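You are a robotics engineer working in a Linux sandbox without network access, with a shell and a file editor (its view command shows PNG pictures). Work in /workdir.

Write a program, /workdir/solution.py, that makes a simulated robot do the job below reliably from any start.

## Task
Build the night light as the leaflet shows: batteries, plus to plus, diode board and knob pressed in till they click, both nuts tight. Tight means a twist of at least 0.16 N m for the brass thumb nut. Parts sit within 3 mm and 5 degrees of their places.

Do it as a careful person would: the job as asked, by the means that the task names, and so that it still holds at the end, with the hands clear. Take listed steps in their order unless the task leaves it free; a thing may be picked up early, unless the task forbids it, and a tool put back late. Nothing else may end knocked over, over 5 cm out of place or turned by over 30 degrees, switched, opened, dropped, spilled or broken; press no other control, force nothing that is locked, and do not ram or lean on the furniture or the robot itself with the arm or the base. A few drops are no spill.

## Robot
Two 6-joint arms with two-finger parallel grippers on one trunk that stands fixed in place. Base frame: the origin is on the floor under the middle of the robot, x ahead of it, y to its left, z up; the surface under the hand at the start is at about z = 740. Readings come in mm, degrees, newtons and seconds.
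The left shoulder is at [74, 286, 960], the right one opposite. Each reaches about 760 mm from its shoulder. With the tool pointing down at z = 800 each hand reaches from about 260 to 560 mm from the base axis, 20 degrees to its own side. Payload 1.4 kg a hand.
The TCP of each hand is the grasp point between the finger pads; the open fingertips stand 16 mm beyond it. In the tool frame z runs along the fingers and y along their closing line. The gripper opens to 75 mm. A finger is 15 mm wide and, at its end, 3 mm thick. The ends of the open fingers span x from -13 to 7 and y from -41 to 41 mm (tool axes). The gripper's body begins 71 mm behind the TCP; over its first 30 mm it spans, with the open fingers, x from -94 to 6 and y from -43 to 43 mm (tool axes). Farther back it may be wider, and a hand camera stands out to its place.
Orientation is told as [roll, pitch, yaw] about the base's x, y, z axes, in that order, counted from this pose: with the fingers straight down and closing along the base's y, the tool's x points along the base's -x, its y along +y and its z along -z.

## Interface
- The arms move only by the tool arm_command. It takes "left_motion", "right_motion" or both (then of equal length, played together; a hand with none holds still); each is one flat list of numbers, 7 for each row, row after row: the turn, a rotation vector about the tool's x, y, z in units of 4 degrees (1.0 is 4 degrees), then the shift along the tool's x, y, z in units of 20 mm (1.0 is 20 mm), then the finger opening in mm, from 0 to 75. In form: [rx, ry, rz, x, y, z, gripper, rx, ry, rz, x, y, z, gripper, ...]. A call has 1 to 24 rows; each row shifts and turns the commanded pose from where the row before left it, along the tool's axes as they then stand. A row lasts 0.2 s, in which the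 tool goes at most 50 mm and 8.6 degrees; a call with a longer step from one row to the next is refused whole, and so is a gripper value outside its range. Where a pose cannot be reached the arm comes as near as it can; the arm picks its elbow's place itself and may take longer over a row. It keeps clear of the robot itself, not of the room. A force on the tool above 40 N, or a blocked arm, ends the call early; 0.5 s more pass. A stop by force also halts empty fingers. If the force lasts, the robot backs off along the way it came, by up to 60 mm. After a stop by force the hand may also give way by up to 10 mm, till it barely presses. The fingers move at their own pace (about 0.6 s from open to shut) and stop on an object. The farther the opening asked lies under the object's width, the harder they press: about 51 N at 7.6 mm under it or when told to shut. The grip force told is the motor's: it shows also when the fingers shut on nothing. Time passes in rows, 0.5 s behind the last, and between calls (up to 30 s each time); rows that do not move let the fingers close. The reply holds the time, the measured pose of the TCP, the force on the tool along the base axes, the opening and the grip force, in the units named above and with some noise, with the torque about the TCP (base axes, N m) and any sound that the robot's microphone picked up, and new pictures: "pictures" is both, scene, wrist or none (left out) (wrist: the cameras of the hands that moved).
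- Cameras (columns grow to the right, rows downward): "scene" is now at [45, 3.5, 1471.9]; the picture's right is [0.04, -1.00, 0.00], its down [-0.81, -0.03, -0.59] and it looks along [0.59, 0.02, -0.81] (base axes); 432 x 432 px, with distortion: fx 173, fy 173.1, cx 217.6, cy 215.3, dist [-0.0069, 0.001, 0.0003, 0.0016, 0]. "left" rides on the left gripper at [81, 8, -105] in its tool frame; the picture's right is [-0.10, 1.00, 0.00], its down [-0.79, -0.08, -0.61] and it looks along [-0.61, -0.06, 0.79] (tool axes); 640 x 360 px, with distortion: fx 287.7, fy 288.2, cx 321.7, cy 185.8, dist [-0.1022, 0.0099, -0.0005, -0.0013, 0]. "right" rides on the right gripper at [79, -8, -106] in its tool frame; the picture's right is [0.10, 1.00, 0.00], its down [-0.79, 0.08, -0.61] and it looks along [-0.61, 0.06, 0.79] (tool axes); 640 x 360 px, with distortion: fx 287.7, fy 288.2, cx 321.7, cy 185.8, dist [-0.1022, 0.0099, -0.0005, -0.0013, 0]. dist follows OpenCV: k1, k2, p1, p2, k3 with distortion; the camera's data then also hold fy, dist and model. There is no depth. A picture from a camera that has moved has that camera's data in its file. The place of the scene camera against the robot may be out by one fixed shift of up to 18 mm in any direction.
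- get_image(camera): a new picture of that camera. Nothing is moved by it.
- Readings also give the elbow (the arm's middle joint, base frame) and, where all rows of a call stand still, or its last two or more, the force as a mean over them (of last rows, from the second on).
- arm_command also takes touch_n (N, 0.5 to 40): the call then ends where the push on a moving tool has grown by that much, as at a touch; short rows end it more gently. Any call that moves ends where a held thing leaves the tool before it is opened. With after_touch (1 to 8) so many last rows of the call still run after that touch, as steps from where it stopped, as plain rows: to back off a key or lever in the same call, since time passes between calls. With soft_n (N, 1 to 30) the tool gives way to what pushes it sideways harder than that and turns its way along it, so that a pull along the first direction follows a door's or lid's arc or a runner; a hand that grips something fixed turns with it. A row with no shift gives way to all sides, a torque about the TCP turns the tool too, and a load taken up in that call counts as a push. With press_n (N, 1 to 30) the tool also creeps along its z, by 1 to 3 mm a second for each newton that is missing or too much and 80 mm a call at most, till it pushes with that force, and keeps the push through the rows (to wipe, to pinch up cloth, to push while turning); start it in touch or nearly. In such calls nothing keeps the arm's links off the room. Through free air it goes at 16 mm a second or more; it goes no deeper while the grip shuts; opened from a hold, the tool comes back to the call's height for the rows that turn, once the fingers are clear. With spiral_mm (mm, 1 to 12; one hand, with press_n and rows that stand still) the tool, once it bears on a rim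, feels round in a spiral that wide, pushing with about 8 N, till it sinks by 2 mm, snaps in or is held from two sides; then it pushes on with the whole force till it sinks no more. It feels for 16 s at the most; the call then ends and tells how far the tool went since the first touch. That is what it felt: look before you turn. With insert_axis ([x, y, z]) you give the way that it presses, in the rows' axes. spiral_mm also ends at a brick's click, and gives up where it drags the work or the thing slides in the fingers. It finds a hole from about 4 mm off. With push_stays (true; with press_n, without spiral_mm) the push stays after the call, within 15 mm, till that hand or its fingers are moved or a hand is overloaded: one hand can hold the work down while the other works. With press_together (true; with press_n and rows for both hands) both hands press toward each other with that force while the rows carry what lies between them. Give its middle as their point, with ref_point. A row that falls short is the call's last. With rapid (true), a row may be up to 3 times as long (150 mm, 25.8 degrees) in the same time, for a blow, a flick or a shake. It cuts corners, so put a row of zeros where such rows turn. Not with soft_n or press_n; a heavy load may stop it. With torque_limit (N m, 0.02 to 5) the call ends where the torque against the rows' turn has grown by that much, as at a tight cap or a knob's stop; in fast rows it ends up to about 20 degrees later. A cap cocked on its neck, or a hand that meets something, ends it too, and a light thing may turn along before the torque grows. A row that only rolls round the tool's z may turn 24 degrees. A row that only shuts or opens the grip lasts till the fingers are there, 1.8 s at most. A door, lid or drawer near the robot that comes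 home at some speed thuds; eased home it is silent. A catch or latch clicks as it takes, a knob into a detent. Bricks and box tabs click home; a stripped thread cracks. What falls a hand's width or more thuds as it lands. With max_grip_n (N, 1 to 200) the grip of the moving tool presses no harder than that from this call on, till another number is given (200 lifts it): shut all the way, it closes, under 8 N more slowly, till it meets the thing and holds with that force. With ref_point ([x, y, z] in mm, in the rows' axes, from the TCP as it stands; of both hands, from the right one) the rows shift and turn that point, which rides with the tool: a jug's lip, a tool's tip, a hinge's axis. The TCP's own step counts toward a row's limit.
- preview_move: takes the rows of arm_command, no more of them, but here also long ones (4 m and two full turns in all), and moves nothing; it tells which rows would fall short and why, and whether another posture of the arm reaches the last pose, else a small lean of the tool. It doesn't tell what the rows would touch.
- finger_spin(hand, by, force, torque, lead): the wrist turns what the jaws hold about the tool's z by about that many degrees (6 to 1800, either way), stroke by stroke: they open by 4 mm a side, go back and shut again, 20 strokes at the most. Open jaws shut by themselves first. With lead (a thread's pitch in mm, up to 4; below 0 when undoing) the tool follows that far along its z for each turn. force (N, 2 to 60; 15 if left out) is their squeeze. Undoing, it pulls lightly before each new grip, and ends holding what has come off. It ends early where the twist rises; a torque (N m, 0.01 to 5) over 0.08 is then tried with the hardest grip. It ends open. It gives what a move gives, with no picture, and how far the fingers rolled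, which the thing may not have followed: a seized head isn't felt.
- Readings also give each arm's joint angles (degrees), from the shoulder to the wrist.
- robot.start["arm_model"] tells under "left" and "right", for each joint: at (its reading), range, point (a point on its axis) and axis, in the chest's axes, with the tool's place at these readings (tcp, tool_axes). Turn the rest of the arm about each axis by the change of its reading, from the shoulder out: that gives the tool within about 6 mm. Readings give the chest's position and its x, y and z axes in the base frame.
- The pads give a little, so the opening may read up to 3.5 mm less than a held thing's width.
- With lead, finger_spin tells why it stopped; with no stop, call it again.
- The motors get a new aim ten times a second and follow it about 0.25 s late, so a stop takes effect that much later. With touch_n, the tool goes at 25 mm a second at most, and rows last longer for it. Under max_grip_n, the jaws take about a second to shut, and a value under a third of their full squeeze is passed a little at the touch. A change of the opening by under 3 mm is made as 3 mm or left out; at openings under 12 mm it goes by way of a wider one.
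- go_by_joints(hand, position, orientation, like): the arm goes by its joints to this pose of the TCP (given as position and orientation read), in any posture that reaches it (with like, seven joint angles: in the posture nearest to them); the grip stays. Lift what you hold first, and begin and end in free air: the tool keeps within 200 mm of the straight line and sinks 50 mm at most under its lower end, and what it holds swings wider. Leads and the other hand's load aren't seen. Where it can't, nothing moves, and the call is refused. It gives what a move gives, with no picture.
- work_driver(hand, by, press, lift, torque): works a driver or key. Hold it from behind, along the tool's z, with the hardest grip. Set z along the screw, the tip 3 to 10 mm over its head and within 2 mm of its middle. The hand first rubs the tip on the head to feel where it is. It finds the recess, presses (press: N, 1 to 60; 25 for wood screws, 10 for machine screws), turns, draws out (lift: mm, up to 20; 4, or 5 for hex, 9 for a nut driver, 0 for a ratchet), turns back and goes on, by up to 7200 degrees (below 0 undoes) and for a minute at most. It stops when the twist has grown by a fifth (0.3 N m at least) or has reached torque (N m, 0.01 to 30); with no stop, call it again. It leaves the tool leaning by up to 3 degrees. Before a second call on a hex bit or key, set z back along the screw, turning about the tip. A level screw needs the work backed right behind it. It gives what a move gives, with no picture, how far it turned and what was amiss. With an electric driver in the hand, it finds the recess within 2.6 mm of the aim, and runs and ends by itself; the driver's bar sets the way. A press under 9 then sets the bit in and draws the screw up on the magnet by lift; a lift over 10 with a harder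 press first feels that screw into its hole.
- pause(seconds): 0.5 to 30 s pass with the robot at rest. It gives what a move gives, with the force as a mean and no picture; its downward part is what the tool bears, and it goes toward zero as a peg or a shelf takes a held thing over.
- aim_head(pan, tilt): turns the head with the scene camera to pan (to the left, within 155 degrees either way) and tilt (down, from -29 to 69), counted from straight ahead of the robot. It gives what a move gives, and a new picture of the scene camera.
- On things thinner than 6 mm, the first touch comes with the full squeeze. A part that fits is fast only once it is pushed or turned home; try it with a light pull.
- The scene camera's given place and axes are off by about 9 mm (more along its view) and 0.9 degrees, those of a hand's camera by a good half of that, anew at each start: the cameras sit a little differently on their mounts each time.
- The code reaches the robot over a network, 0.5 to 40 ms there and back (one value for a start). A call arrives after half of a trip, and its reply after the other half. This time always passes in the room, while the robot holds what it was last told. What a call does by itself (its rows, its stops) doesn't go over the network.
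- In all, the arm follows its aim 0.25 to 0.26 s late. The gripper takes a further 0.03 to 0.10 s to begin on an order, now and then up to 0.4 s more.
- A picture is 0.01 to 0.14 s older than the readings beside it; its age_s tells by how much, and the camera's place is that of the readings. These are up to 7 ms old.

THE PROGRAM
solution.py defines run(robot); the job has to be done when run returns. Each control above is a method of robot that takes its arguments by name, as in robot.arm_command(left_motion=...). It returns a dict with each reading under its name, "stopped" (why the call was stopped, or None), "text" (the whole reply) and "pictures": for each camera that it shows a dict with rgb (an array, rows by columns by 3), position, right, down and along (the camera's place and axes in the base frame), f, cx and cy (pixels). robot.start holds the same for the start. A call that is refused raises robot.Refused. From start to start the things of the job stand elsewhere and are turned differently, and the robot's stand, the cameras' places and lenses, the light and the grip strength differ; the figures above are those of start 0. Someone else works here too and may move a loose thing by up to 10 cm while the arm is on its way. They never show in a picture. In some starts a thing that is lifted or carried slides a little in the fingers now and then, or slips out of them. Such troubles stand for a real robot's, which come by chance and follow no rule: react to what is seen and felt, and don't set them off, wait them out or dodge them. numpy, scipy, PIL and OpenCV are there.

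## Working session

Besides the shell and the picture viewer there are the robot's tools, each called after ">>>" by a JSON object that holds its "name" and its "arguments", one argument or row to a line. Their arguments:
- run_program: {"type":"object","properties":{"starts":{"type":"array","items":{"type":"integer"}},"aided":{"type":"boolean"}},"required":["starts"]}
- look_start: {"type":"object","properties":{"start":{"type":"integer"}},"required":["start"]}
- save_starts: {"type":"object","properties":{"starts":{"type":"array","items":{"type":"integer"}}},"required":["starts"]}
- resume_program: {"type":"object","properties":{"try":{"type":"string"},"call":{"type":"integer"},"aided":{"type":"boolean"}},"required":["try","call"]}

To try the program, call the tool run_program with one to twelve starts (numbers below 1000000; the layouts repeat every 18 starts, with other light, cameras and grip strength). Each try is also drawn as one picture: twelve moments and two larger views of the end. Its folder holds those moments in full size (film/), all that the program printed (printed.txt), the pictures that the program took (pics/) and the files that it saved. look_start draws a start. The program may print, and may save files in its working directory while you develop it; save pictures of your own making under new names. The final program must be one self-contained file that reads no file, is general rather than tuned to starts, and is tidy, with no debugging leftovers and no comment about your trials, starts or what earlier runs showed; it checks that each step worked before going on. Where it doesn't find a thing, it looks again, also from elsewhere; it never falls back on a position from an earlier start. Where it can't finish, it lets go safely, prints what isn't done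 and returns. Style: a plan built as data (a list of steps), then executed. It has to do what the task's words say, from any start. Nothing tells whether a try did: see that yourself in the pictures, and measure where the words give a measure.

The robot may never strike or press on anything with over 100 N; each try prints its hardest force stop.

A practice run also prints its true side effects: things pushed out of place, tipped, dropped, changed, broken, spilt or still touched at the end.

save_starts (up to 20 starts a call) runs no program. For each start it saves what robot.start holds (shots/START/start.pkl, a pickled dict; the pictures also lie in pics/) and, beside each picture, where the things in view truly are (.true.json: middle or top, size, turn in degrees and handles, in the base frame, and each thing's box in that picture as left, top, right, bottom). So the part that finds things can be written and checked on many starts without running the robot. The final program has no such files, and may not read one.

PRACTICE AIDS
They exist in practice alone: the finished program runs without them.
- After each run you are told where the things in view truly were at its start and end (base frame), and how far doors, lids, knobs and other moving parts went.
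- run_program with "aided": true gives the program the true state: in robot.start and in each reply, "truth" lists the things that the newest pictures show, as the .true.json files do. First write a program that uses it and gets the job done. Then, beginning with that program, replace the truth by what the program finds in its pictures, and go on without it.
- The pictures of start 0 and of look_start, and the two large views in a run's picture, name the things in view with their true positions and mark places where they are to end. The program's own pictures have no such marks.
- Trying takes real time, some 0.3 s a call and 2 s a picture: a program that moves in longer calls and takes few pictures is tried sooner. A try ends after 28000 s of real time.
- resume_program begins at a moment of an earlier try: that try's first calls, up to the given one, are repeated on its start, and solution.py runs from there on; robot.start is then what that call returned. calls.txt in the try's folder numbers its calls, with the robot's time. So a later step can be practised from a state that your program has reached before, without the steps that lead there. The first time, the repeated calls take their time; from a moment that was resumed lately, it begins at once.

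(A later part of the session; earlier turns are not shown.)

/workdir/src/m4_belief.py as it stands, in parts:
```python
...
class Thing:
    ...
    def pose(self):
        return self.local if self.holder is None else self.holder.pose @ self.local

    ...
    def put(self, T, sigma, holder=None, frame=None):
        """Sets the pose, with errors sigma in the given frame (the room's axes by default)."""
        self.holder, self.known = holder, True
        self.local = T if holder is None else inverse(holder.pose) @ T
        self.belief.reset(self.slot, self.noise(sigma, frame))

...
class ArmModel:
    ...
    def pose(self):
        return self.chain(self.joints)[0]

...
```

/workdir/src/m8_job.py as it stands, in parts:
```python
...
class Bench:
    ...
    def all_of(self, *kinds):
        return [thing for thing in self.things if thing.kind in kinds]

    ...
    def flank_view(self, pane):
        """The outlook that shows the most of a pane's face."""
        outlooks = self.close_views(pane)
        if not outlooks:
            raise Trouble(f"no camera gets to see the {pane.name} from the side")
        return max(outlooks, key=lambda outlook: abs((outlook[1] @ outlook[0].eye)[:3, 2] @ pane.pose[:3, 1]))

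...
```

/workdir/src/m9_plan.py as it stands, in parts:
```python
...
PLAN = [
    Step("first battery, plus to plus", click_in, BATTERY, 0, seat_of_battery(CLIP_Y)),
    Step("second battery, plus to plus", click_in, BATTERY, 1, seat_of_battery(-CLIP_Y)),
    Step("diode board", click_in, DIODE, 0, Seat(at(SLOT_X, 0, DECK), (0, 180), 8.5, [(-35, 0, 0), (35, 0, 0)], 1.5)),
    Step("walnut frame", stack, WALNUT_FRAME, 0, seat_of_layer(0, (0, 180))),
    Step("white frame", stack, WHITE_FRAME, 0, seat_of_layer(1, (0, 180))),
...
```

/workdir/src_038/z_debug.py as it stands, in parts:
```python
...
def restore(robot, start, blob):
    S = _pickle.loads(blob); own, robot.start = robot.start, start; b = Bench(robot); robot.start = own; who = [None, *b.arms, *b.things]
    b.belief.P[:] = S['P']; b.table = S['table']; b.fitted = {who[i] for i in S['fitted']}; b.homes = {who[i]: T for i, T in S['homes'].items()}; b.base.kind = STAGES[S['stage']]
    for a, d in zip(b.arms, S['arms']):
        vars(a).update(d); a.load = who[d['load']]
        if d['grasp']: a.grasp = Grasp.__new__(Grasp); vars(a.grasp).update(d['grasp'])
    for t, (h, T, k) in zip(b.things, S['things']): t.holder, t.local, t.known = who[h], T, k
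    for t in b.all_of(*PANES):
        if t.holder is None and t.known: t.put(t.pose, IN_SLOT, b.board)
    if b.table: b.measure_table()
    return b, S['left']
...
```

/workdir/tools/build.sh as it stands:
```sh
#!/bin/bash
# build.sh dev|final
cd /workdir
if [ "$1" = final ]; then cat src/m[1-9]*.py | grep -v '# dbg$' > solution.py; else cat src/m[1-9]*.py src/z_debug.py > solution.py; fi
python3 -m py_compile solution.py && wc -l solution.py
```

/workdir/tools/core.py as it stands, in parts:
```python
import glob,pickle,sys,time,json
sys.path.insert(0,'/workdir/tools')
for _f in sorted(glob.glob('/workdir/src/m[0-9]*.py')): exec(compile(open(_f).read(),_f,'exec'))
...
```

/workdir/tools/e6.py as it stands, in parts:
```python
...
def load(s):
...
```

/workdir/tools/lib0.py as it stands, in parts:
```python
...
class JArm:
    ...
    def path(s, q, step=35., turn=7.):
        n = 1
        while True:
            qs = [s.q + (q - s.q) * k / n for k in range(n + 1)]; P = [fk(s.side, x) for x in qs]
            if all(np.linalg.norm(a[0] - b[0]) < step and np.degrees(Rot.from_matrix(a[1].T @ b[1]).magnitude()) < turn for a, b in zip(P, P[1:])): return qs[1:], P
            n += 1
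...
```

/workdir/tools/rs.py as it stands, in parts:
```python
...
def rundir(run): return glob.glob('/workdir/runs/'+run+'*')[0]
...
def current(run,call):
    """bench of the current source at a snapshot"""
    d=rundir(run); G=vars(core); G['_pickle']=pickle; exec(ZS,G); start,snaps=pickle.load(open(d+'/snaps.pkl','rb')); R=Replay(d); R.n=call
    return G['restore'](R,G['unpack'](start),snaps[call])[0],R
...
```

```bash
cd /workdir && cat src/m8_job.py
```

```text
# --------------------------------------------------------------- the bench

ON_TABLE = np.array([1, 1, 0.03, 0.01, 0.01, 0.5])
# Where the left hand looks over the table from: x, y, yaw and opening. The right one mirrors it.
OUTLOOKS = [(230, 430, 25, 75), (400, 480, 90, 32), (400, 400, 10, 8), (460, 300, 90, 8),
            (460, 300, -90, 8), (380, 110, -90, 8), (380, 120, -15, 8), (230, 130, -20, 8)]


class Bench:
    """The robot, what it believes about the things on the table, and its basic skills."""

    def __init__(self, robot):
        self.robot, self.belief = robot, Belief()
        self.arms = [Arm(robot, self.belief, side) for side in ("left", "right")]
        kinds = (BASE, *BOARDS, TOP, WALNUT_FRAME, WHITE_FRAME, *PANES, DIODE, BATTERY, BATTERY, NUT, NUT, KNOB)
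        self.things = [Thing(self.belief, kind) for kind in kinds]
        self.base, self.board = self.all_of(BASE, PANE_BOARD)
        self.wall, self.table = Thing(self.belief, wall_kind(0, np.zeros((0, 2)))), None
        self.obstacles = [*self.things, self.wall]
        self.fitted, self.homes, self.tried = set(), {}, {thing: [] for thing in self.things}

    def all_of(self, *kinds):
        return [thing for thing in self.things if thing.kind in kinds]

    def others(self, part):
        return [thing for thing in self.obstacles if thing is not part]

    def partner(self, arm):
        return self.arms[arm is self.arms[0]]

    def loose(self):
        """The things that still lie about."""
        return [thing for thing in self.things if thing.holder in (None, self.board)]

    # ---- looking

    def view(self, arm):
        if not arm.reply.get("pictures", {}).get(arm.side):
            arm.reply["pictures"] = self.robot.get_image(camera=arm.side)["pictures"]
        return View(arm, arm.reply["pictures"][arm.side], self.things)

    def search(self, wanted, outlooks):
        """Looks for things from some outlooks, each a free arm with a tool pose and an opening."""
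        search = Search(self.belief, self.things)
        for arm, T, opening in outlooks:
            if not arm.load and arm.room(T) > 0:
                self.travel(arm, T, grip=opening, picture=True)
                view = self.view(arm)
                if opening > 28:
                    view.align()
                search.add(view)
        search.find_all(wanted, self.arms)

    def overviews(self, aside):
        """Outlooks over the whole table, or others near them."""
        return [(arm, at(x - 20 * aside, arm.sign * (y - 35 * aside), 950 - 10 * aside, arm.sign * (yaw + 20 * aside)) @ DOWN, opening)
                for arm in self.arms for x, y, yaw, opening in OUTLOOKS]

    def close_views(self, thing):
        """Outlooks on the place where a thing was last."""
        target, outlooks = np.r_[thing.position[:2], TABLE_Z], []
        for arm in sorted(self.arms, key=lambda arm: np.linalg.norm(target - shoulder(arm.sign))):
            poses = [] if arm.load or len(outlooks) > 2 else [self.gaze(arm, target, 290, turn) for turn in (-75, -25, 25, 75)]
            outlooks += [(arm, T, 8) for T in poses if T is not None]
        return outlooks

    def flank_view(self, pane):
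        """The outlook that shows the most of a pane's face."""
        outlooks = self.close_views(pane)
        if not outlooks:
            raise Trouble(f"no camera gets to see the {pane.name} from the side")
        return max(outlooks, key=lambda outlook: abs((outlook[1] @ outlook[0].eye)[:3, 2] @ pane.pose[:3, 1]))

    def locate(self, wanted):
        """Looks for those of the things that are not known: first where they were, then everywhere."""
        for aside in (None, 0, 1):
            missing = [thing for thing in wanted if not thing.known]
            if missing and aside is not None:
                self.search(missing, self.overviews(aside))
            elif len(missing) == 1 and missing[0].position.any():
                self.search(missing, self.close_views(missing[0]))

    def measure_table(self):
        """The table is taken to end where the things on it end; the leaflet stands behind them."""
        corners = np.concatenate([moved(thing.pose, thing.kind.corners) for thing in self.loose() if thing.known])[:, :2]
        self.table = self.table or (np.maximum(corners.min(0), (STAND_FRONT + 10, -np.inf)), corners.max(0))
        self.wall.kind = wall_kind(self.table[1][0], corners)
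        self.wall.put(at(z=TABLE_Z), np.zeros(6))

    def look_at_part(self, arm, part):
        """Updates a part that is about to be taken. The pane board guides the hand to its panes and to what they hide."""
        view, before = self.view(arm), part.position
        panes = [pane for pane in self.all_of(*PANES) if pane.holder is self.board]
        screened = part.kind.spins is not None and any(
            hidden(before[None] + 7 * UP, arm.camera[:3, 3], pane.pose, pane.kind.solids, 10).any() for pane in panes)
        if screened or part in panes:
            if view.track(self.board, ON_TABLE * 6) is False:
                raise Trouble("the pane board is not where it was", self.board)
            seen = view.track(part, None if screened else (0.2, 4, 0.2, 2, 0.1, 0.5), part.pose, 0.45, not screened)
        else:
            seen = view.track(part, (8, 8, 2, 3, 3, 5), least=0.45 if part.kind is KNOB else 0.55)
        if not seen and not screened:
            raise Trouble(f"the {part.name} is not where it was", part)
        if np.linalg.norm(before - part.position) > 15:
            raise Trouble(f"the {part.name} has been moved")

    def look_at_base(self, arm):
        """Updates the base and the part in the hand."""
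        if self.view(arm).track(self.base, ON_TABLE * 8) is False:
            raise Trouble("the base is not where it was", self.base)
        if arm.load:
            self.look_at_load(arm)

    def look_at_load(self, arm, first=False):
        """Updates the part in a hand, which may have slid between the pads."""
        view, part, tip = self.view(arm), arm.load, arm.pose @ pose(TIP)
        if part.kind in PANES:
            # Seen edge on, a pane would not betray a slip, so its pose is worked out afresh each time.
            part.put(arm.pose @ arm.taken, (0.8, 0.25, 0.8, 0.5, 1, 0.5), arm, tip)
            view.track(part, least=0.4)
        elif view.track(part, sliding(part), tip, 0.4, not first) is False:
            raise Trouble(f"the {part.name} does not sit in the hand as it should")
        if not arm.holds():
            raise Trouble(f"the {part.name} has left the hand")

    def look_from_side(self, arm):
        """A hand's own camera hardly sees its load slide along the line of sight, so the other hand's camera has a look."""
        other, post = self.partner(arm), self.side_post(arm)
        if post is not None:
            with contextlib.suppress(Trouble):
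                self.go(other, post)
                self.measure_slide(arm)
            self.park(other)

    def measure_slide(self, arm):
        """Works out from the pictures of both hands how far the part in this one has slid between the pads."""
        part, tip = arm.load, pose(TIP)
        arm.play([arm.command], picture=True)
        own, side = self.view(arm), self.view(self.partner(arm))
        side.things = [*self.things, Hand(arm)]
        with self.belief.supposing():
            part.put(arm.pose @ arm.taken, sliding(part) * (1, 0.7, 1, 0.3, 0.7, 0.3), arm, arm.pose @ tip)
            seen = all(view.track(thing, least=least) for view, thing, least in (
                (own, self.base, 0.55), (side, self.base, 0.55), (side, part, 0.6), (own, part, 0.4)))
            slide = to_twist(inverse(tip) @ part.local @ inverse(arm.taken) @ tip) * (1, 0, 1, 0, 1, 0)
        note(f"    side {seen} slide {slide} before", to_twist(inverse(tip) @ part.local @ inverse(arm.taken) @ tip))  # dbg
        if seen:
            arm.taken = tip @ from_twist(slide) @ inverse(tip) @ arm.taken
            part.put(arm.pose @ arm.taken, (0.5, 0.35, 0.5, 0.6, 0.6, 0.6), arm, arm.pose @ tip)
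            own.track(part, least=0.4)

    # ---- moving

    def travel(self, arm, goal, **options):
        """Goes to a tool pose through free air, with the other hand out of the way."""
        if not self.partner(arm).parked:
            self.park(self.partner(arm))
        if arm.room(goal) < 0:
            raise Trouble(f"the {arm.side} arm does not reach that far")
        self.go(arm, goal, **options)

    def go(self, arm, goal, grip=None, **options):
        """The fingers take their new opening on the way, so they first have to be clear of what they stand round."""
        arm.parked = False
        if grip is not None:
            if min(clearance(arm.pose, hand_spheres(opening), self.obstacles)[0] for opening in np.linspace(arm.opening, grip, 4)) < 8:
                arm.back_out()
            arm.grip = grip
        arm.anchor()
        arm.follow(route(arm, arm.joints_for(goal), [*self.obstacles, Hand(self.partner(arm))]), **options)

    def park(self, arm):
        self.go(arm, at(270, arm.sign * 420, 950, arm.sign * 30) @ DOWN)
        arm.parked = True

    def side_post(self, arm):
        """The pose of the other hand from which its camera best sees the part in this one, and the base, or None."""
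        other, part, hand = self.partner(arm), arm.load, Hand(arm)
        view = View(other, self.robot.start["pictures"][other.side], [*self.things, hand])
        spheres, sight, best = hand_spheres(other.opening), unit(part.position - arm.camera[:3, 3]), (0, None)
        for heading, dip, distance, swing, lean in itertools.product(range(0, 360, 15), (27, 42), (230, 290), (-60, 0, 60), (0, 25)):
            ray, T = (rz(heading) @ ry(dip))[:3, 0], rz(heading) @ ry(-lean) @ rz(swing) @ DOWN
            T = shifted(T, part.position - ray * distance - (T @ other.eye)[:3, 3])
            screened = (T @ other.eye)[0, 3] < STAND_FRONT + 10
            if other.load or screened or other.room(T) < 6 or clearance(T, spheres, [*self.obstacles, hand])[0] < 25:
                continue
            joints, beside = other.joints_for(T), np.linalg.norm((moved(T, spheres[:, :3]) - arm.pose[:3, 3])[:, :2], axis=1)
            if (beside - spheres[:, 3]).min() > 110 and np.linalg.norm(other.links(joints)[:, None] - arm.links(arm.joints), axis=2).min() > 155:
                with self.belief.supposing():
                    other.motors = other.motors_for(joints)
                    worth = view.prominence(part) * view.prominence(self.base) ** 0.3
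                worth *= np.linalg.norm(np.cross(ray, sight)) * (0.3 + abs(ray @ arm.pose[:3, 1]))
                best = max(best, (worth, T), key=lambda post: post[0])
        note(f"    post {best[0]}", best[0] and to_twist(best[1] @ DOWN))  # dbg
        return best[1]

    def gaze(self, arm, target, distance, turn=0):
        """A tool pose from which the camera sees a point from about so far, or None."""
        outward = target - shoulder(arm.sign)
        heading = np.arctan2(outward[1], outward[0]) / RAD
        for lean, swing in itertools.product((0, 12, 24, 36), (0, 25, -25)):
            T = rz(heading) @ ry(-lean) @ rz(turn + swing) @ DOWN
            T = shifted(T, target - moved(T @ arm.eye, unit((0, -0.3, 1)) * distance))
            if arm.room(T) > 5 and clearance(T, hand_spheres(75), self.obstacles)[0] > 20:
                return T
        return None

    def spots(self, part):
        """Poses in which a part could be laid down with room around it."""
        kind, others = part.kind, [thing for thing in self.others(part) if thing.holder is not part]
        low, high = self.table[0] + (0 if part is self.base else 12), self.table[1]
        spots = np.array([at(x, y, TABLE_Z - kind.low[2], yaw) for x in np.arange(low[0] + kind.high[1] + 1, 540, 25)
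                          for y in range(-450, 451, 25) for yaw in range(0, 360, 60 if kind.spins == 2 else 30)])
        corners = kind.corners @ spots[:, :2, :3].transpose(0, 2, 1) + spots[:, None, :2, 3]
        spots = spots[((corners > low) & (corners < high)).all((1, 2))]
        spheres = load_spheres(kind.solids[:1] if part is self.base else kind.solids, np.eye(4), 25)
        gaps = clearance(spots, spheres, others, table=False)
        spots = spots[gaps >= np.clip(np.sort(gaps)[-40:].min(initial=18), 9, 18)]
        if part.kind in LAYERS:
            board = self.all_of(FRAME_BOARD)[0]
            rails = np.array([board.pose @ at(0, y, RAIL_TOP, yaw) for y in range(-90, 91, 10) for yaw in (0, 180)])
            spots = np.r_[spots, rails[clearance(rails, spheres, [t for t in others if t is not board], table=False) > 14]]
        return spots

    # ---- taking and leaving

    def steer(self, arm, points, targets, joints, tolerance, tries=8):
        """Nudges the wrist till points of the tool lie over their targets, both given as functions. Counts the nudges."""
        least = np.inf
        for count in range(tries + 1):
            change, miss = arm.correction(points(), targets(), joints)
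            least = min(least, miss)
            if miss < tolerance or miss > least + 1.5 or count == tries:
                note(f"    steer {count} miss {miss:.2f} {change}")  # dbg
                return count
            arm.nudge(change * (0, 0, 0, 1, 1, 1))

    def grip(self, part, move, force):
        """Goes to a part and shuts the fingers on it."""
        arm, grasp = move.arm, move.grasp

        def above(distance):
            return part.pose @ approach([grasp], distance)[0]

        def tips():
            return moved(arm.pose, [TIP])

        def on_course():
            return moved(above(distance_to(arm, part, grasp)), [TIP])
        opening, depth = min(grasp.width + 2 * move.gap, 75), part.kind.high[2] - moved(grasp.tool, TIP)[2]
        high = next((distance for distance in (max(depth + 20, 45), 45) if arm.room(above(distance)) > 3), 28)
        self.tried[part].append(move)
        self.homes.setdefault(part, part.pose)
        self.travel(arm, above(high), grip=max(opening, 45), picture=True)
        arm.way_out = part.pose[:3, :3] @ grasp.away
        self.look_at_part(arm, part)
        for _ in range(2):
            if np.linalg.norm(tips() - on_course()) > (5 if depth > 15 else 10):
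                arm.glide(above(high))
        arm.glide(above(18), step=6, grip=opening, picture=True)
        self.look_at_part(arm, part)
        self.steer(arm, tips, on_course, (3, 4), 0.35 * move.gap, 3)
        if abs((tips() - on_course()) @ arm.pose[:3, 1]) > move.gap + 1:
            raise Trouble(f"the fingers do not come round the {part.name}")
        for _ in range(3):
            if abs(distance_to(arm, part, grasp)) > 1.2:
                arm.glide(above(0), step=6)
        note("    grasp err", to_twist(inverse(above(0)) @ arm.pose))  # dbg
        if distance_to(arm, part, grasp) > 4.5:
            raise Trouble(f"the fingers do not get down to the {part.name}", part)
        arm.shut(force)
        arm.grasp = grasp
        if not arm.holds():
            raise Trouble(f"the fingers have not closed on the {part.name}", part)

    def take(self, part, move):
        """Grips a part and lifts it."""
        arm = move.arm
        self.grip(part, move, 200)
        slotted, low = part.holder is self.board, arm.pose
        self.attach(arm, part, move.grasp)
        arm.glide(shifted(low, arm.way_out * 26), step=4 if slotted else 7, picture=True)
        arm.way_out = UP
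        if slotted and self.view(arm).track(self.board, ON_TABLE * 3) is False:
            arm.glide(low, step=4)
            self.let_go(arm, part.pose, ON_TABLE, self.board)
            raise Trouble(f"the board has come up with the {part.name}", self.board)
        self.look_at_load(arm, first=True)
        note("    in hand", to_twist(part.local @ move.grasp.square), arm.opening, arm.reply[arm.side + "_ft_force"])  # dbg

    def draw_board(self, pane, move):
        """Draws the board nearer by a pane. Lifted by a leaning hand, the pane would jam in its slot."""
        arm, board, home = move.arm, self.board, self.homes.setdefault(self.board, self.board.pose)

        def wanted():
            return (home[:3, 3] + DRAW - board.position) * (1, 0, 0)
        if wanted()[0] > -1:
            raise Trouble(f"the {pane.name} stands too far away", board)
        self.grip(pane, move, 20)
        for count in range(5):
            before, goal = arm.pose[:3, 3], shifted(arm.pose, wanted())
            if count:
                arm.play(np.linspace(arm.command, arm.command + arm.reaching(goal) - arm.joints, 4), picture=True)
            else:
                arm.glide(goal, step=4, learn=False, picture=True)
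            board.put(shifted(board.pose, (arm.pose[:3, 3] - before) * (1, 1, 0)), ON_TABLE * 4)
            arm.strain(0.15)
            if not self.view(arm).track(board) or wanted()[0] > -1.5:
                break
            note("    drawn", board.position - home[:3, 3], arm.reply[arm.side + "_ft_force"])  # dbg
        note("    drawn", board.position - home[:3, 3], arm.reply[arm.side + "_ft_force"])  # dbg
        arm.play([arm.resting()] * 2)
        arm.set_grip(24)
        arm.back_out()
        board.forget()
        self.locate([board])

    def attach(self, arm, part, grasp):
        """The pads centre the part and square it up; along the pads it stays as it lay."""
        tip = pose(TIP)
        slip = to_twist(inverse(arm.pose @ tip) @ part.pose @ grasp.tool @ tip)
        round_one = part.kind.spins == 2
        held = arm.pose @ tip @ from_twist(slip * (1, 0, 1, 0.3, 1, 0)) @ inverse(grasp.square @ tip)
        sigma = (0.8, 0.35, 0.6) + ((0.5, 0.5, 0.1) if round_one else (1.2 + abs(grasp.lean) / 3, 1.2, 0.7))
        part.put(held, sigma, arm, arm.pose @ tip)
        arm.load, arm.taken = part, part.local

    def tool_for(self, arm, goal, height=0.0):
        return shifted(goal, UP * height) @ inverse(arm.load.local)

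    def let_go(self, arm, place, sigma, holder=None, gap=4.0):
        """Opens the fingers and draws back from a part that now stands at the given place."""
        part, grasp = arm.load, arm.grasp
        arm.play([arm.resting()] * 2)
        arm.set_grip(grasp.width + 2 * gap)
        arm.load = None
        part.put(place, sigma, holder)
        away = place[:3, :3] @ grasp.away
        arm.glide(shifted(arm.pose, away * 26), step=7, picture=True)

    def lay_down(self, arm, goal):
        """Sets the held part down on the table."""
        part = arm.load

        def above(height):
            levelled = self.tool_for(arm, goal, height)
            return levelled if arm.room(levelled) > 0 else shifted(goal, UP * height) @ arm.grasp.square
        self.travel(arm, above(22), picture=True)
        with contextlib.suppress(Trouble):
            self.look_at_load(arm)
        if not arm.holds():
            raise Trouble(f"the {part.name} has left the hand")
        arm.glide(above(6), step=6)
        arm.glide(above(-4), step=4, learn=False)
        place = at(*part.position[:2], goal[2, 3], yaw_of(part.pose))
        self.let_go(arm, place, ON_TABLE * 2 + (0, 0, 0.3, 0, 0, 0), gap=6)
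        if not self.view(arm).track(part, ON_TABLE * 8):
            part.forget()
            self.locate([part])
        if not part.known:
            raise Trouble(f"the {part.name} does not lie where it was put")

    def put_aside(self, arm):
        """Lays the held part down nearby; a pane goes back into its holder."""
        part, grasp = arm.load, arm.grasp
        if part.kind in PANES:
            return self.lay_down(arm, self.homes[part])
        spots = self.spots(part)
        costs = reach_costs(arm, spots, [grasp], True)[:, 0] + np.linalg.norm(spots[:, :3, 3] - part.position, axis=1) / 100
        for n in costs.argsort():
            if np.isfinite(costs[n]) and crowding(spots[n], [grasp], True, 5, self.others(part))[0] < 1:
                return self.lay_down(arm, spots[n])
        raise Trouble(f"there is no room for the {part.name}")

    def free(self, arm):
        """After a mishap, gets a hand clear of what it touches and checks that it still has its load."""
        if arm.load and not arm.holds():
            arm.load.forget()
            arm.load = None
        if not arm.load and not arm.grip:
            arm.set_grip(arm.opening + 8)
        if not arm.parked:
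            arm.back_out()

    def planner(self, part):
        return Planner(self.arms, part, self.obstacles, self.tried[part])

    def carry(self, part, goals, lift=28):
        """Takes a part in a grip that serves one of the goals, by way of other spots if need be."""
        for _ in range(3):
            move = self.planner(part).plan(goals(), lift, lambda: self.spots(part))
            note(f"  {part.name}: {move.arm.side} cost {move.cost:.1f} final {move.final} gap {move.gap} tool {to_twist(move.grasp.tool @ DOWN)} goal {to_twist(move.goal)}")  # dbg
            if part.kind in PANES and not move.final:
                self.draw_board(part, move)
            else:
                self.take(part, move)
                if move.final:
                    return move
                self.lay_down(move.arm, move.goal)
            self.tried[part].pop()
        raise Trouble(f"the {part.name} cannot be brought within reach")

    def offset(self, part, place):
        """How far a part is from its place on the base, in the base's axes."""
        local = inverse(self.base.pose) @ part.pose
        return local[:3, 3] - place[:3, 3]


def sliding(part):
    """By about how much a part may slide in the fingers, at their tips and in the tool's axes."""
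    return np.array((3, 0.3, 4, 0, 0, 0) if part.kind.spins == 2 else (5, 0.5, 5, 2, 8, 2))


def distance_to(arm, part, grasp):
    """How far the fingertips still are from a grasp, along its way in."""
    return (moved(inverse(part.pose) @ arm.pose, TIP) - moved(grasp.tool, TIP)) @ grasp.away
```

```bash
cd /workdir && python3 - <<'E'
import pickle
for r in ('039_start216','039_start227','039_start223','039_start224'):
    s,sn=pickle.load(open(f'runs/{r}/snaps.pkl','rb'))
    print(r, sorted(sn))
E
grep -n "^==" runs/039_start216/notes.txt | tail -6; grep -n "^==" runs/039_start223/notes.txt | head -8;  grep -n "^==" runs/039_start224/notes.txt | tail -4; ls runs | tail -20
```

```text
039_start216 [0, 66, 126, 158, 183, 226, 263, 350, 472, 513, 556, 620, 682, 725]
039_start227 [0, 92, 126, 166, 193, 232, 257, 369, 479, 513, 554, 598, 644, 667, 676, 709]
039_start223 [0, 48, 97, 131, 187, 232, 278, 497, 521, 557, 700, 741, 760, 979]
039_start224 [0, 82, 114, 145, 188, 223, 247, 348, 455, 500, 527, 560, 596, 604, 687]
481:== knob try 0 call 472 t 835
521:== orange pane try 0 call 513 t 890
564:== green pane try 0 call 556 t 943
626:== green pane try 1 call 620 t 1067
688:== green pane try 2 call 682 t 1191
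726:== blue pane try 0 call 725 t 1252
1:== first battery, plus to plus try 0 call 0 t 0
124:== first battery, plus to plus try 1 call 48 t 123
174:== second battery, plus to plus try 0 call 97 t 190
220:== diode board try 0 call 131 t 231
273:== walnut frame try 0 call 187 t 316
322:== walnut frame try 1 call 232 t 387
357:== walnut frame try 2 call 278 t 497
657:== white frame try 0 call 497 t 994
610:== blue pane try 0 call 560 t 943
652:== blue pane try 1 call 596 t 990
657:== blue pane try 2 call 604 t 1010
682:== blue pane try 3 call 687 t 1178
038_start105
038_start106
038_start143
038_start91
038_start94
038_start95
038_start96
038_start98
039_start216
039_start217
039_start218
039_start219
039_start220
039_start221
039_start222
039_start223
039_start224
039_start225
039_start226
039_start227
```

```bash
cd /workdir && cp -r src src_039 && tools/build.sh dev && cat >> solution.py <<'E'
_run2 = run
def run(robot):
    global RESUME, CAP
    t = robot.start['time_s']
    RESUME = ('/workdir/runs/039_start223/snaps.pkl', 187, 1) if t < 400 else ('/workdir/runs/039_start216/snaps.pkl', 556, 2) if abs(robot.start['time_s'] - T216) < 0.05 else ('/workdir/runs/039_start224/snaps.pkl', 560, 1)
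    CAP = t + 400
    _run2(robot)
E
python3 - <<'E'
import pickle
for r,c in (('039_start216',556),('039_start224',560),('039_start223',187)):
    L=pickle.load(open(f'/workdir/runs/{r}/log.pkl','rb'))
    print(r, L[c][2].get('time_s'), L[c][0])
E
head -c 600 runs/039_start216/calls.txt; sed -n 555,559p runs/039_start216/calls.txt | cut -c1-150
```

```text
2675 solution.py
039_start216 942.8 arm_command
039_start224 943.4 arm_command
039_start223 315.8 arm_command
1 0.8 s go_by_joints
2 4.0 s arm_command
3 4.8 s go_by_joints
4 9.7 s arm_command
5 10.6 s go_by_joints
6 13.4 s arm_command
7 14.2 s go_by_joints
8 18.6 s arm_command
9 19.4 s go_by_joints
10 22.8 s arm_command
11 23.6 s go_by_joints
12 29.0 s arm_command
13 29.7 s arm_command
14 30.5 s go_by_joints
15 33.1 s arm_command
16 33.9 s go_by_joints
17 36.9 s arm_command
18 37.7 s go_by_joints
19 40.1 s arm_command
20 40.9 s go_by_joints
21 45.9 s arm_command
22 46.7 s go_by_joints
23 47.9 s arm_command
24 48.7 s go_by_joints
25 51.5 s arm_command
26 52.4 s go_by_joints
27 56.8 s arm_command
28 57.555 941.3 s arm_command
556 942.8 s arm_command
557 945.4 s arm_command
558 946.1 s go_by_joints
559 951.4 s arm_command
```

```bash
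cd /workdir && sed -i 's/abs(robot.start\[.time_s.\] - T216) < 0.05/t < 943.1/' solution.py && tail -8 solution.py
```

```text
    finally: note('cpu', _time.process_time()); _pickle.dump(rec.log, open('log.pkl', 'wb')); _pickle.dump((START[0] or rec.log[0][2], SNAPS), open('snaps.pkl', 'wb'))
_run2 = run
def run(robot):
    global RESUME, CAP
    t = robot.start['time_s']
    RESUME = ('/workdir/runs/039_start223/snaps.pkl', 187, 1) if t < 400 else ('/workdir/runs/039_start216/snaps.pkl', 556, 2) if t < 943.1 else ('/workdir/runs/039_start224/snaps.pkl', 560, 1)
    CAP = t + 400
    _run2(robot)
```

>>> {"name": "resume_program", "arguments": {
  "try": "039_start216",
  "call": 556
}}

```text
start 216: the program ran to its end; ended at 1106 s after 103 calls; force stops 0; side effects: light peak is still touched; picture: runs/040_start216/film.png
truly, at the start (base frame, mm): night light base middle [466.0, 14.0, 769.0], turned 51.0 degrees; walnut frame middle [386.0, 297.0, 761.0], turned 121.0 degrees; white acrylic frame middle [588.0, 418.0, 754.0], turned 116.0 degrees; slotted top plate middle [487.0, 338.0, 761.0], turned -76.0 degrees; orange acrylic pane middle [523.0, -229.0, 775.0], turned -90.0 degrees; green acrylic pane middle [598.0, -357.0, 793.0], turned -90.0 degrees; blue acrylic pane middle [598.0, -229.0, 810.0], turned -90.0 degrees; diode board middle [339.0, -364.0, 745.0], turned -78.0 degrees; dimmer knob middle [375.0, -150.0, 747.0], turned -57.0 degrees; blue battery middle [439.0, -167.0, 753.0], turned 103.0 degrees; blue battery middle [456.0, -270.0, 753.0], turned 18.0 degrees; brass thumb nut middle [664.0, -342.0, 747.0], turned 71.0 degrees; brass thumb nut middle [449.0, -429.0, 753.0], turned -174.0 degrees;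 pane parts board middle [503.0, -295.0, 750.0], turned -90.0 degrees; frame parts board middle [487.0, 338.0, 748.0], turned -76.0 degrees
truly, at the end (base frame, mm): night light base middle [392.0, 28.0, 769.0], turned -86.0 degrees; walnut frame middle [392.0, 29.0, 763.0], turned 94.0 degrees; white acrylic frame middle [393.0, 28.0, 773.0], turned 93.0 degrees; slotted top plate middle [392.0, 28.0, 783.0], turned -86.0 degrees; orange acrylic pane middle [378.0, -12.0, 799.0], turned -87.0 degrees; green acrylic pane middle [394.0, -12.0, 817.0], turned -87.0 degrees; blue acrylic pane middle [411.0, -5.0, 866.0], turned -87.0 degrees; diode board middle [395.0, -12.0, 763.0], turned 94.0 degrees; dimmer knob middle [391.0, 52.0, 797.0], turned -49.0 degrees; blue battery middle [377.0, 89.0, 769.0], turned -87.0 degrees; blue battery middle [400.0, 91.0, 769.0], turned -87.0 degrees; brass thumb nut middle [386.0, 132.0, 795.0], turned 58.0 degrees; brass thumb nut middle [399.0, -75.0, 795.0], turned -77.0 degrees; frame parts board middle [486.0, 338.0, 748.0], turned -76.0 degrees; pane parts board middle [461.0, -290.0, 750.0], turned -93.0 degrees; night light leaflet middle [769.0, -62.0, 873.0], turned -86.0 degrees
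EXC er(arm), self.side_post(arm)
                                     ~~~~~~~~~~~~~~^^^^^
  File "solution.py", line 1870, in side_post
    view = View(other, self.robot.start["pictures"][other.side], [*self.things, hand])
                       ~~~~~~~~~~~~~~~~~~~~~~~~~~~~^^^^^^^^^^^^
KeyError: 'left'
```

```bash
cd /workdir && cut -c1-170 runs/040_start216/notes.txt | head -120
```

```text
== green pane try 0 call 0 t 943
  green pane: right cost 6.6 final False gap 8.0 tool [ -1.5   -3.67  94.88   0.   -20.38 178.84] goal [ 556.91 -357.08  746.04   -0.44    0.33  -89.89]
    [3r] pane board True 1.00/179/1.0 slip 0 
    [3r] green pane True 0.81/69/1.0 slip 0 
    [4r] pane board True 1.00/111/1.5 slip 0 
    [4r] green pane True 0.85/66/1.5 slip 0 
    steer 1 miss 0.54 [ 0.    0.    0.    0.12 -0.01  0.  ]
    grasp err [ 0.53  1.56  0.7  -0.18 -0.05  0.05]
    [10r] pane board True 1.00/114/1.2 slip 0 
    drawn [-33.73   2.62   0.  ] [7.2, 0.1, -0.1]
    [11r] pane board True 1.00/116/0.2 slip 0 
    drawn [-43.58   3.55   0.  ] [6.7, 0.2, -1.5]
      try [ 588. -294.  740.    0.    0.   88.] -> [ 590.8  -295.19  740.      0.01    0.     87.55] [210. 356.]
      try [ 588. -294.  740.    0.    0.  178.] -> [ 588. -294.  740.    0.    0.  178.] [  0. 482.]
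      try [ 588. -294.  740.    0.    0.  -92.] -> [ 594.81 -300.47  740.02   -0.      0.01  -92.41] [196. 426.]
      try [ 588. -294.  740.    0.    0.   -2.] -> [ 588. -294.  740.    0.    0.   -2.] [  0. 504.]
      try [ 468. -294.  740.    0.    0.   88.] -> [ 465.07 -292.84  739.98   -0.05   -0.01   87.62] [222. 236.]
      try [ 468. -294.  740.    0.    0.  178.] -> [ 468. -294.  740.    0.    0.  178.] [  0. 370.]
      try [ 468. -294.  740.    0.    0.  -92.] -> [ 461.8  -290.03  740.     -0.01    0.01  -92.51] [531.   2.]
      try [ 468. -294.  740.    0.    0.   -2.] -> [ 467.23 -297.64  739.99    0.      0.     -2.57] [153. 393.]
      try [ 461.8  -290.02  740.      0.      0.    -92.51] -> [ 461.75 -289.98  740.     -0.01    0.01  -92.51] [530.   1.]
      try [ 461.8  -290.02  740.      0.      0.     -2.51] -> [ 466.9  -297.35  739.99    0.      0.     -2.57] [153. 395.]
      try [ 461.8  -290.02  740.      0.      0.     87.49] -> [ 468.61 -279.38  740.02   -0.02   -0.01   87.24] [249. 210.]
      try [ 461.8  -290.02  740.      0.      0.    177.49] -> [ 461.8  -290.02  740.      0.      0.    177.49] [  0. 403.]
  found pane board True [ 461.75 -289.98  740.     -0.01    0.01  -92.51] [530.   1.]
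  green pane: right cost 5.2 final True gap 8.0 tool [ -1.5    0.    80.98   0.    -0.   180.  ] goal [394.29 -11.67 770.03   0.07  -0.1  -86.3 ]
    [24r] pane board True 1.00/115/0.6 slip 0 
    [24r] green pane True 0.78/65/1.5 slip 0 
    [26r] pane board True 1.00/122/0.7 slip 0 
    [26r] green pane True 1.00/81/1.1 slip 0 
    steer 1 miss 1.73 [ 0.    0.    0.   -0.33  0.29  0.  ]
    grasp err [-1.59  2.1   0.88 -0.39  0.02 -0.25]
    [33r] pane board True 1.00/145/1.0 slip 0 
    [33r] green pane True 1.00/56/0.4 slip 0 
    in hand [ 1.92  0.02 -0.51  0.13  0.36 -0.01] 3.0 [-1.0, -1.1, -2.0]
    [36r] base True 0.99/397/0.9 slip 0 
    [36r] green pane True 1.00/55/0.6 slip 0 
    [39r] base True 0.98/363/1.8 slip 0 
    [39r] green pane True 1.00/55/0.2 slip 0 
    steer 3 miss 0.26 [ 0.    0.66  0.    0.01 -0.06 -0.02]
    [43r] base True 0.97/358/1.4 slip 0 
    [43r] green pane True 1.00/58/0.4 slip 0 
    steer 5 miss 0.54 [ 0.    0.71  0.   -0.01 -0.13 -0.09]
    [49r] base True 0.96/353/1.5 slip 0 
    [49r] green pane True 1.00/55/0.4 slip 0 
    steer 1 miss 0.28 [ 0.    0.73  0.   -0.04 -0.01 -0.03]
    [51r] base True 0.99/345/1.6 slip 0 
    [51r] green pane True 1.00/55/0.3 slip 0 
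    steer 0 miss 0.15 [ 0.    0.75  0.   -0.01 -0.03 -0.01]
    hover [-2.1   1.62 26.33] 5.603377816076431 [ 43.  46.  64.  68.  86. -56.] [-0.35 -0.7  -0.25  0.01 -0.06 -0.02]
    sunk [-0.11 -0.33 19.  ] -1.722330556328302 [-0.8, 0.4, 2.0]
    sunk [-0.   -0.37 18.6 ] -2.1252766596068113 [-2.3, -0.8, 3.2]
    rubbed [-0.21 -0.48 13.01] -7.71159340483382 [-1.8, 0.0, 0.1]
    rubbed [-0.59 -0.76  8.1 ] -12.624494938405519 [-1.5, -0.1, 0.5]
    [56r] base True 0.99/328/0.6 slip 0 
    [56r] green pane True 1.00/36/0.4 slip 0 
    landed [0. 0.] [-1.35  0.1   8.4 ] -12.31972906980593 
    lowered [-0.6   0.59  0.22] [-4.2, -4.0, -1.5]
    [58r] base True 1.00/320/0.6 slip 0 
    [58r] green pane True 1.00/34/0.2 slip 0 
    down [ 0.41  0.51  0.72 -0.21  0.48  0.03]
    [61r] base True 0.99/357/0.8 slip 0 
    [61r] green pane True 0.97/71/1.6 slip 0 
  left [-0.14 -0.29  0.04] 0.45737972420651635 
== blue pane try 0 call 61 t 1045
  blue pane: right cost 7.2 final True gap 8.0 tool [  6.98   0.   105.81   0.    20.     0.  ] goal [409.98 -11.   769.99   0.09  -0.11 -86.27]
    [65r] pane board True 1.00/177/0.8 slip 0 
    [65r] blue pane True 1.00/100/2.9 slip 0.25 
    [67r] pane board True 1.00/139/1.7 slip 0 
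    [67r] blue pane True 0.89/91/2.1 slip 0 
    steer 0 miss 2.55 [ 0.    0.    0.   -0.21 -0.89  0.  ]
    grasp err [-0.09 -0.29  0.37  0.15  0.01  0.15]
    [72r] pane board True 1.00/144/0.9 slip 0 
    [72r] blue pane True 1.00/63/1.0 slip 0 
    in hand [-0.7   0.14  0.2  -0.15  0.01  0.05] 3.0 [0.1, -0.1, -1.9]
    [74r] base True 0.92/306/1.5 slip 0 
    [74r] blue pane True 1.00/63/0.4 slip 0 
    [78r] base True 0.96/308/1.6 slip 0 
    [78r] blue pane True 1.00/63/0.6 slip 0 
    steer 5 miss 0.38 [ 0.    0.29  0.    0.06  0.05 -0.04]
    [85r] base True 0.97/312/1.5 slip 0 
    [85r] blue pane True 1.00/62/0.9 slip 0 
    steer 3 miss 0.23 [ 0.    0.62  0.   -0.01 -0.05 -0.08]
    [89r] base True 0.96/311/2.0 slip 0 
    [89r] blue pane True 1.00/62/1.0 slip 0 
    steer 1 miss 0.18 [ 0.    0.66  0.    0.01 -0.03  0.11]
    [91r] base True 0.97/313/1.2 slip 0 
    [91r] blue pane True 1.00/62/0.9 slip 0 
    steer 2 miss 0.44 [ 0.    0.71  0.   -0.08 -0.01  0.03]
    hover [-1.39  1.52 25.9 ] 5.172294978412879 [ 25.  30.  94.  47.  66. 107.] [ 0.   -0.05 -0.77 -0.09 -0.28 -0.02]
    sunk [-0.28 -1.6  12.68] -8.040920918816255 [-2.9, -0.9, 0.7]
    [95r] base True 0.97/275/0.6 slip 0 
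    [95r] blue pane True 1.00/62/0.7 slip 0 
    landed [0. 0.] [-1.91 -0.3  13.21] -7.511094414882336 
    lowered [-9.    3.19 14.32] [-4.5, -5.9, 5.2]
    lowered [-9.4   2.63 14.19] [-0.5, -3.2, 9.4]
    lowered [-9.72  2.59 14.1 ] [-1.4, -2.8, 8.2]
    lowered [-9.32  1.27 12.91] [-4.0, -2.5, 7.7]
    lowered [-10.49   0.46  12.63] [-2.3, -1.8, 7.6]
    [101r] base True 0.97/288/1.5 slip 0 
    [101r] blue pane True 0.98/59/1.1 slip 0 
    down [-0.89 11.48 15.95 -1.12 11.64 10.6 ]
    risen [0.4, 0.6, -1.6]
Traceback (most recent call last):
  File "solution.py", line 2673, in run
    try: resumed(rec) if RESUME else _run(rec)
         ~~~~~~~^^^^^
  File "solution.py", line 2668, in resumed
    while steps and count and execute(bench, steps): steps.pop(0); count -= 1
                              ~~~~~~~^^^^^^^^^^^^^^
  File "solution.py", line 2582, in execute
    step.action(bench, part, step.seat)
    ~~~~~~~~~~~^^^^^^^^^^^^^^^^^^^^^^^^
  File "solution.py", line 2406, in stack
    landing.land(landing.lower)
    ~~~~~~~~~~~~^^^^^^^^^^^^^^^
  File "solution.py", line 2184, in land
    bench.look_from_side(arm)
    ~~~~~~~~~~~~~~~~~~~~^^^^^
  File "solution.py", line 1819, in look_from_side
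```

```bash
cd /workdir && cat tools/rs.py && cat src/m5_arm.py
```

```text
from core import *
import core, io, contextlib as _c
Z=open('/workdir/src/z_debug.py').read(); ZS=Z[Z.index('SNAPS = {}'):Z.index('class Recorder')]
def rundir(run): return glob.glob('/workdir/runs/'+run+'*')[0]
def from_snap(run,stop,hook=None,verbose=False):
    """replays the run's own code from the last snapshot before stop; returns globals, bench"""
    d=rundir(run); G={'__name__':'sol','_pickle':pickle}; exec(compile(open(d+'/solution.py').read().split('# ---- development only')[0],'sol','exec'),G); exec(ZS,G)
    for l in open(d+'/solution.py'):
        if l.startswith('PLAN[:]'): exec(l,G)
    G['note']=(lambda *a:print(*a,file=sys.stderr)) if verbose else (lambda *a:None); G['CALLS']=[0]; G['sounds']=lambda a:''; G['snapshot']=lambda *a:None
    G['truth']=lambda b,a,p:(a.reply.get('pictures') or a.play([a.command],picture=True)) and '' if b.robot.log[0][2].get('truth') else ''
    if hook: hook(G)
    start,snaps=pickle.load(open(d+'/snaps.pkl','rb')); notes=open(d+'/notes.txt').read()
    import re; firsts=[int(x) for x in re.findall(r'try 0 call (\d+)',notes)]
    call=max(c for c in snaps if c<stop and c in firsts); R=Replay(d,stop); R.n=call
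    b,left=G['restore'](R,G['unpack'](start),snaps[call])
    try:
        with _c.redirect_stdout(io.StringIO()): G['execute'](b,list(G['PLAN'])[-left:])
    except EndOfLog: pass
    return G,b,R
def current(run,call):
    """bench of the current source at a snapshot"""
    d=rundir(run); G=vars(core); G['_pickle']=pickle; exec(ZS,G); start,snaps=pickle.load(open(d+'/snaps.pkl','rb')); R=Replay(d); R.n=call
    return G['restore'](R,G['unpack'](start),snaps[call])[0],R
def feed(b,R,to):
    """gives the arms the logged readings up to a call"""
    while R.n<to:
        R.n+=1; n,kw,r=R.log[R.n]
        if isinstance(r,str): continue
        side=kw.get('hand') or kw.get('camera') or ('left' if 'left_motion' in kw else 'right'); a=b.arms[side=='right']
        if n=='get_image': a.reply['pictures']=R.get(R.n)['pictures']
        else: a.reply=R.get(R.n); a.take_reading(a.reply)
    return a


# -------------------------------------------------------------------- arms

class Arm(ArmModel):
    """Drives one arm in joint space, making up for its calibration errors and its friction."""

    def __init__(self, robot, belief, side):
        super().__init__(belief, side, robot.start, robot.start["pictures"][side])
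        self.robot, self.reply = robot, robot.start
        self.command, self.grip, self.load, self.taken = self.motors.copy(), 75.0, None, None
        self.droop = np.array([0.0, -0.3, 0.25, -0.2, 0.0, 0.0])
        self.friction = np.array([0.35, 1.3, 0.9, 1.1, 1.15, 0.95])
        self.kick = np.array([self.friction * 1.5] * 2)
        self.heard, self.parked, self.grasp, self.way_out = "", False, None, UP

    @property
    def force(self):
        return np.array(self.reply[self.side + "_ft_force"])

    def anchor(self):
        """Sets the robot's commanded pose anew, since it creeps off the sum of the rows. For free air only."""
        with contextlib.suppress(self.robot.Refused):
            self.reply = self.robot.go_by_joints(hand=self.side, like=list(self.reply[self.side + "_joint angles"]),
                                                 **pose_reading(chain(self.sign, self.command)[0]))
            self.take_reading(self.reply)
            if self.reply["stopped"]:
                self.command = self.motors.copy()

    def motors_for(self, joints):
        return joints - self.bias(joints - self.errors[self.OFFSET])

    def room(self, T, sink=10.0, elbow=0.0):
        """Degrees left to a joint limit, the stand or a least elbow angle, at tool poses of any leading shape."""
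        motors = self.joints_for(T) - self.bias(self.motors)
        return np.fmin(joint_room(motors), np.fmin(stand_gap(self.sign, motors, sink) / 2, motors[..., 2] - elbow))

    def links(self, joints):
        """Points along the arm from its elbow to its fingers, for true joint angles."""
        tool, points, _ = self.chain(joints)
        return np.concatenate([np.linspace(a, b, 6) for a, b in itertools.pairwise([*points[2:5], tool[:3, 3]])])

    def play(self, commands, grip=None, picture=False, **options):
        """Sends joint commands as rows; one row each, unless the step is too long for one."""
        self.grip = self.grip if grip is None else float(np.clip(grip, 0, 75))
        rows, last, longest = [], self.command, 3 if options.get("rapid") else 1
        for command in np.clip(commands, JOINT_LOW - (5, 8, 12, 1.7, 5, 1.7), JOINT_HIGH + (5, 4, 5, 1.7, 5, 1.7)):
            for count in itertools.count(1):
                poses = chain(self.sign, np.linspace(last, command, count + 1))[0]
                steps = np.array([to_twist(inverse(a) @ b) for a, b in zip(poses, poses[1:])])
                if (np.linalg.norm(steps.reshape(-1, 2, 3), axis=2) < np.array([48, 8.4]) * longest).all():
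                    break
            rows += [[*(step[3:] / 4), *(step[:3] / 20), self.grip] for step in steps]
            last = command
        for first in range(0, len(rows), 24):
            motion = [float(v) for row in rows[first:first + 24] for v in row]
            shot = "wrist" if picture and first + 24 >= len(rows) else "none"
            self.reply = self.robot.arm_command(**{self.side + "_motion": motion}, pictures=shot, **options)
            self.heard += self.reply["text"]
            if self.reply["stopped"] or "out of reach" in self.reply["text"]:
                self.take_reading(self.reply)
                self.command = last = self.motors.copy()
                if self.reply["stopped"] or abs(np.array(rows)[:, :6]).max() > 1e-3:
                    raise Trouble(f"the {self.side} arm has stopped short: {self.reply['stopped'] or 'out of reach'}")
        self.command = last
        self.take_reading(self.reply, self.command - self.droop)

    def follow(self, path, extra=0, learn=True, **options):
        """Follows true joint angles, leading each joint by its friction. Extra is added to the commands."""
        targets = np.array([self.motors_for(q) for q in path])
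        commands, last, way = [], self.motors - self.BACKLASH * self.lag, np.zeros(6)
        run = np.zeros(6)
        for target in targets:
            step = target - last
            moving = abs(step) > 0.06
            run = np.where(moving, np.where(step * way > 0, run, 0) + abs(step), run)
            way, last = np.where(moving, np.sign(step), way), np.where(moving, target, last)
            held = np.where(way == 0, self.motors, target + self.BACKLASH * way)
            commands.append(held + self.droop + self.friction * way)
        if self.load and self.load.kind in STAGES:
            extra = np.array([self.bearing(q, self.chain(q)[0][:3, 3], (0, 0, BASE_WEIGHT)) for q in path])
        commands = np.array(commands) + extra
        # With a nearly straight elbow the arm takes longer to come to rest.
        rests = 5 if min(self.motors[2], *targets[-3:, 2]) < 45 else 1
        self.play([*commands, *[commands[-1]] * rests], **options)
        if learn:
            miss = np.where(run > 0.4, np.clip(held - self.motors, -0.8, 0.8), 0)
            self.droop += 0.5 * miss
            self.friction += 0.15 * miss * way

    def reaching(self, T):
        """True joint angles for tool poses that have to be within reach."""
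        joints = self.joints_for(T)
        if joint_room(joints - self.bias(self.motors)).min() < -1.5:
            raise Trouble(f"the {self.side} arm does not reach that far")
        return joints

    def straight(self, goal, step=10.0):
        """True joint angles along a straight line of the tool."""
        start = self.pose
        twist = to_twist(inverse(start) @ goal)
        count = int(max(np.linalg.norm(twist[:3]), np.linalg.norm(twist[3:]) * 4) / step) + 1
        return self.reaching(np.array([start @ from_twist(twist * (k + 1) / count) for k in range(count)]))

    def glide(self, goal, step=10.0, **options):
        self.follow(self.straight(goal, step), **options)

    def back_out(self):
        """Draws the hand out of whatever it is in."""
        goals = [shifted(self.pose, self.way_out * distance) for distance in (50, 30, 15)]
        goals, self.way_out = [goal for goal in goals if self.room(goal) > 0], UP
        if self.pose[2, 3] < TABLE_Z + 170:
            self.follow(self.straight(goals[0], 7) if goals else [self.joints - 3 * SHOULDER], learn=False)

    def resting(self):
        """The command under which the joints stay where they are without any strain."""
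        return self.motors + self.droop

    def nudge(self, change, **options):
        """Moves joints by fractions of a degree with one short pulse, and learns how hard that has to be."""
        way = np.sign(change) * (abs(change) > 0.035)
        size, index = np.minimum(abs(change), 0.6), ((way > 0).astype(int), np.arange(6))
        rest, before = self.resting(), self.motors
        self.play([rest + way * (self.kick[index] + 1.8 * size), rest], rapid=True, **options)
        self.kick[index] += abs(way) * 1.3 * np.clip(size - way * (self.motors - before), -0.3, 0.25)
        self.kick = np.clip(self.kick, 0.7 * self.friction, 2.6 * self.friction)

    def correction(self, points, targets, joints):
        """The change of some joints that takes points of the tool to targets, and the miss that would be left."""
        _, origins, axes = self.chain(self.joints)
        J = RAD * np.cross(axes, points[:, None] - origins).transpose(0, 2, 1) * np.isin(np.arange(6), joints)
        rise = float(1 in joints)
        A = np.r_[J[:, :2].reshape(-1, 6), rise * J[:, 2].mean(0)[None]]
        wanted = np.r_[(targets - points)[:, :2].ravel(), rise * (targets - points)[:, 2].mean()]
        change = np.linalg.solve(A.T @ A + np.diag([1e-3, 1e-3, 1e-3, 0.02, 0.02, 0.05]), A.T @ wanted)
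        return change, np.linalg.norm(J[:, :2, 3:] @ change[3:], axis=1).max()

    def set_grip(self, opening, **options):
        self.play([self.command] * 2, grip=opening, **options)

    def shut(self, force):
        """Shuts the fingers with at most so much force, and waits for them."""
        self.play([self.resting()] * 2, grip=0, max_grip_n=force)
        for _ in range(4):
            before = self.opening
            self.set_grip(0)
            if abs(before - self.opening) < 0.5 and self.reply[self.side + "_grip_force"] > min(force / 2, 20):
                break

    def holds(self):
        """Whether the shut fingers stand as far apart as the last grasp should leave them."""
        return abs(self.opening - self.grasp.width + 1) < min(3 + abs(self.grasp.lean) / 5, self.opening + 1)

    def bearing(self, joints, point, force):
        """What to add to the joint commands for the tool to press with a force at a point."""
        _, origins, axes = self.chain(joints)
        return (axes * np.cross(point - origins, force)).sum(1) / 1000 / STIFFNESS
```

```bash
cd /workdir/tools && cat > /tmp/t.py <<'E'
import sys; sys.path.insert(0,'/workdir/tools')
from rs import *
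import time
for run in ('039_start224','039_start216','039_start217','039_start219','039_start220','039_start221','039_start222','039_start225','039_start226','039_start227'):
    d=rundir(run); start,snaps=pickle.load(open(d+'/snaps.pkl','rb'))
    call=max(snaps)
    b,R=current(run,call)
    for k,kind in enumerate(core.PANES):
        part=b.all_of(kind)[0]; part.put(b.base.pose@core.PLAN[9+k].seat.places[0], core.SEATED, b.base)
        for a in b.arms: a.load=None
        t=time.time()
        try:
            arm,T,o=b.flank_view(part)
            print(run,kind.name,arm.side,round(abs((T@arm.eye)[:3,2]@part.pose[:3,1]),2), round(time.time()-t,1))
        except Exception as e: print(run,kind.name,'EXC',e)
E
python3 /tmp/t.py 2>&1 | tail -32
```

```text
039_start224 orange pane left 0.55 0.0
039_start224 green pane left 0.56 0.0
039_start224 blue pane left 0.61 0.0
039_start216 orange pane right 0.58 0.0
039_start216 green pane right 0.59 0.0
039_start216 blue pane right 0.74 0.0
039_start217 orange pane left 0.59 0.0
039_start217 green pane left 0.59 0.0
039_start217 blue pane left 0.59 0.0
039_start219 orange pane left 0.57 0.0
039_start219 green pane left 0.57 0.0
039_start219 blue pane left 0.72 0.0
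039_start220 orange pane left 0.6 0.0
039_start220 green pane left 0.59 0.0
039_start220 blue pane left 0.71 0.0
039_start221 orange pane left 0.56 0.0
039_start221 green pane left 0.57 0.0
039_start221 blue pane left 0.58 0.0
039_start222 orange pane left 0.58 0.0
039_start222 green pane left 0.57 0.0
039_start222 blue pane left 0.57 0.0
039_start225 orange pane right 0.59 0.0
039_start225 green pane right 0.59 0.0
039_start225 blue pane right 0.67 0.0
039_start226 orange pane right 0.58 0.0
039_start226 green pane right 0.59 0.0
039_start226 blue pane right 0.72 0.0
039_start227 orange pane left 0.61 0.0
039_start227 green pane left 0.61 0.0
039_start227 blue pane left 0.61 0.0
```

```bash
cd /workdir && sed -i 's/own, robot.start = robot.start, start; b = Bench(robot); robot.start = own;/robot.start = start; b = Bench(robot);/' src/z_debug.py && tools/build.sh dev && cat >> solution.py <<'E'
_run2 = run
def run(robot):
    global RESUME, CAP
    t = robot.start['time_s']
    if t > 10: RESUME, CAP = ('/workdir/runs/039_start223/snaps.pkl', 187, 1), t + 300
    _run2(robot)
E
```

```text
2675 solution.py
```

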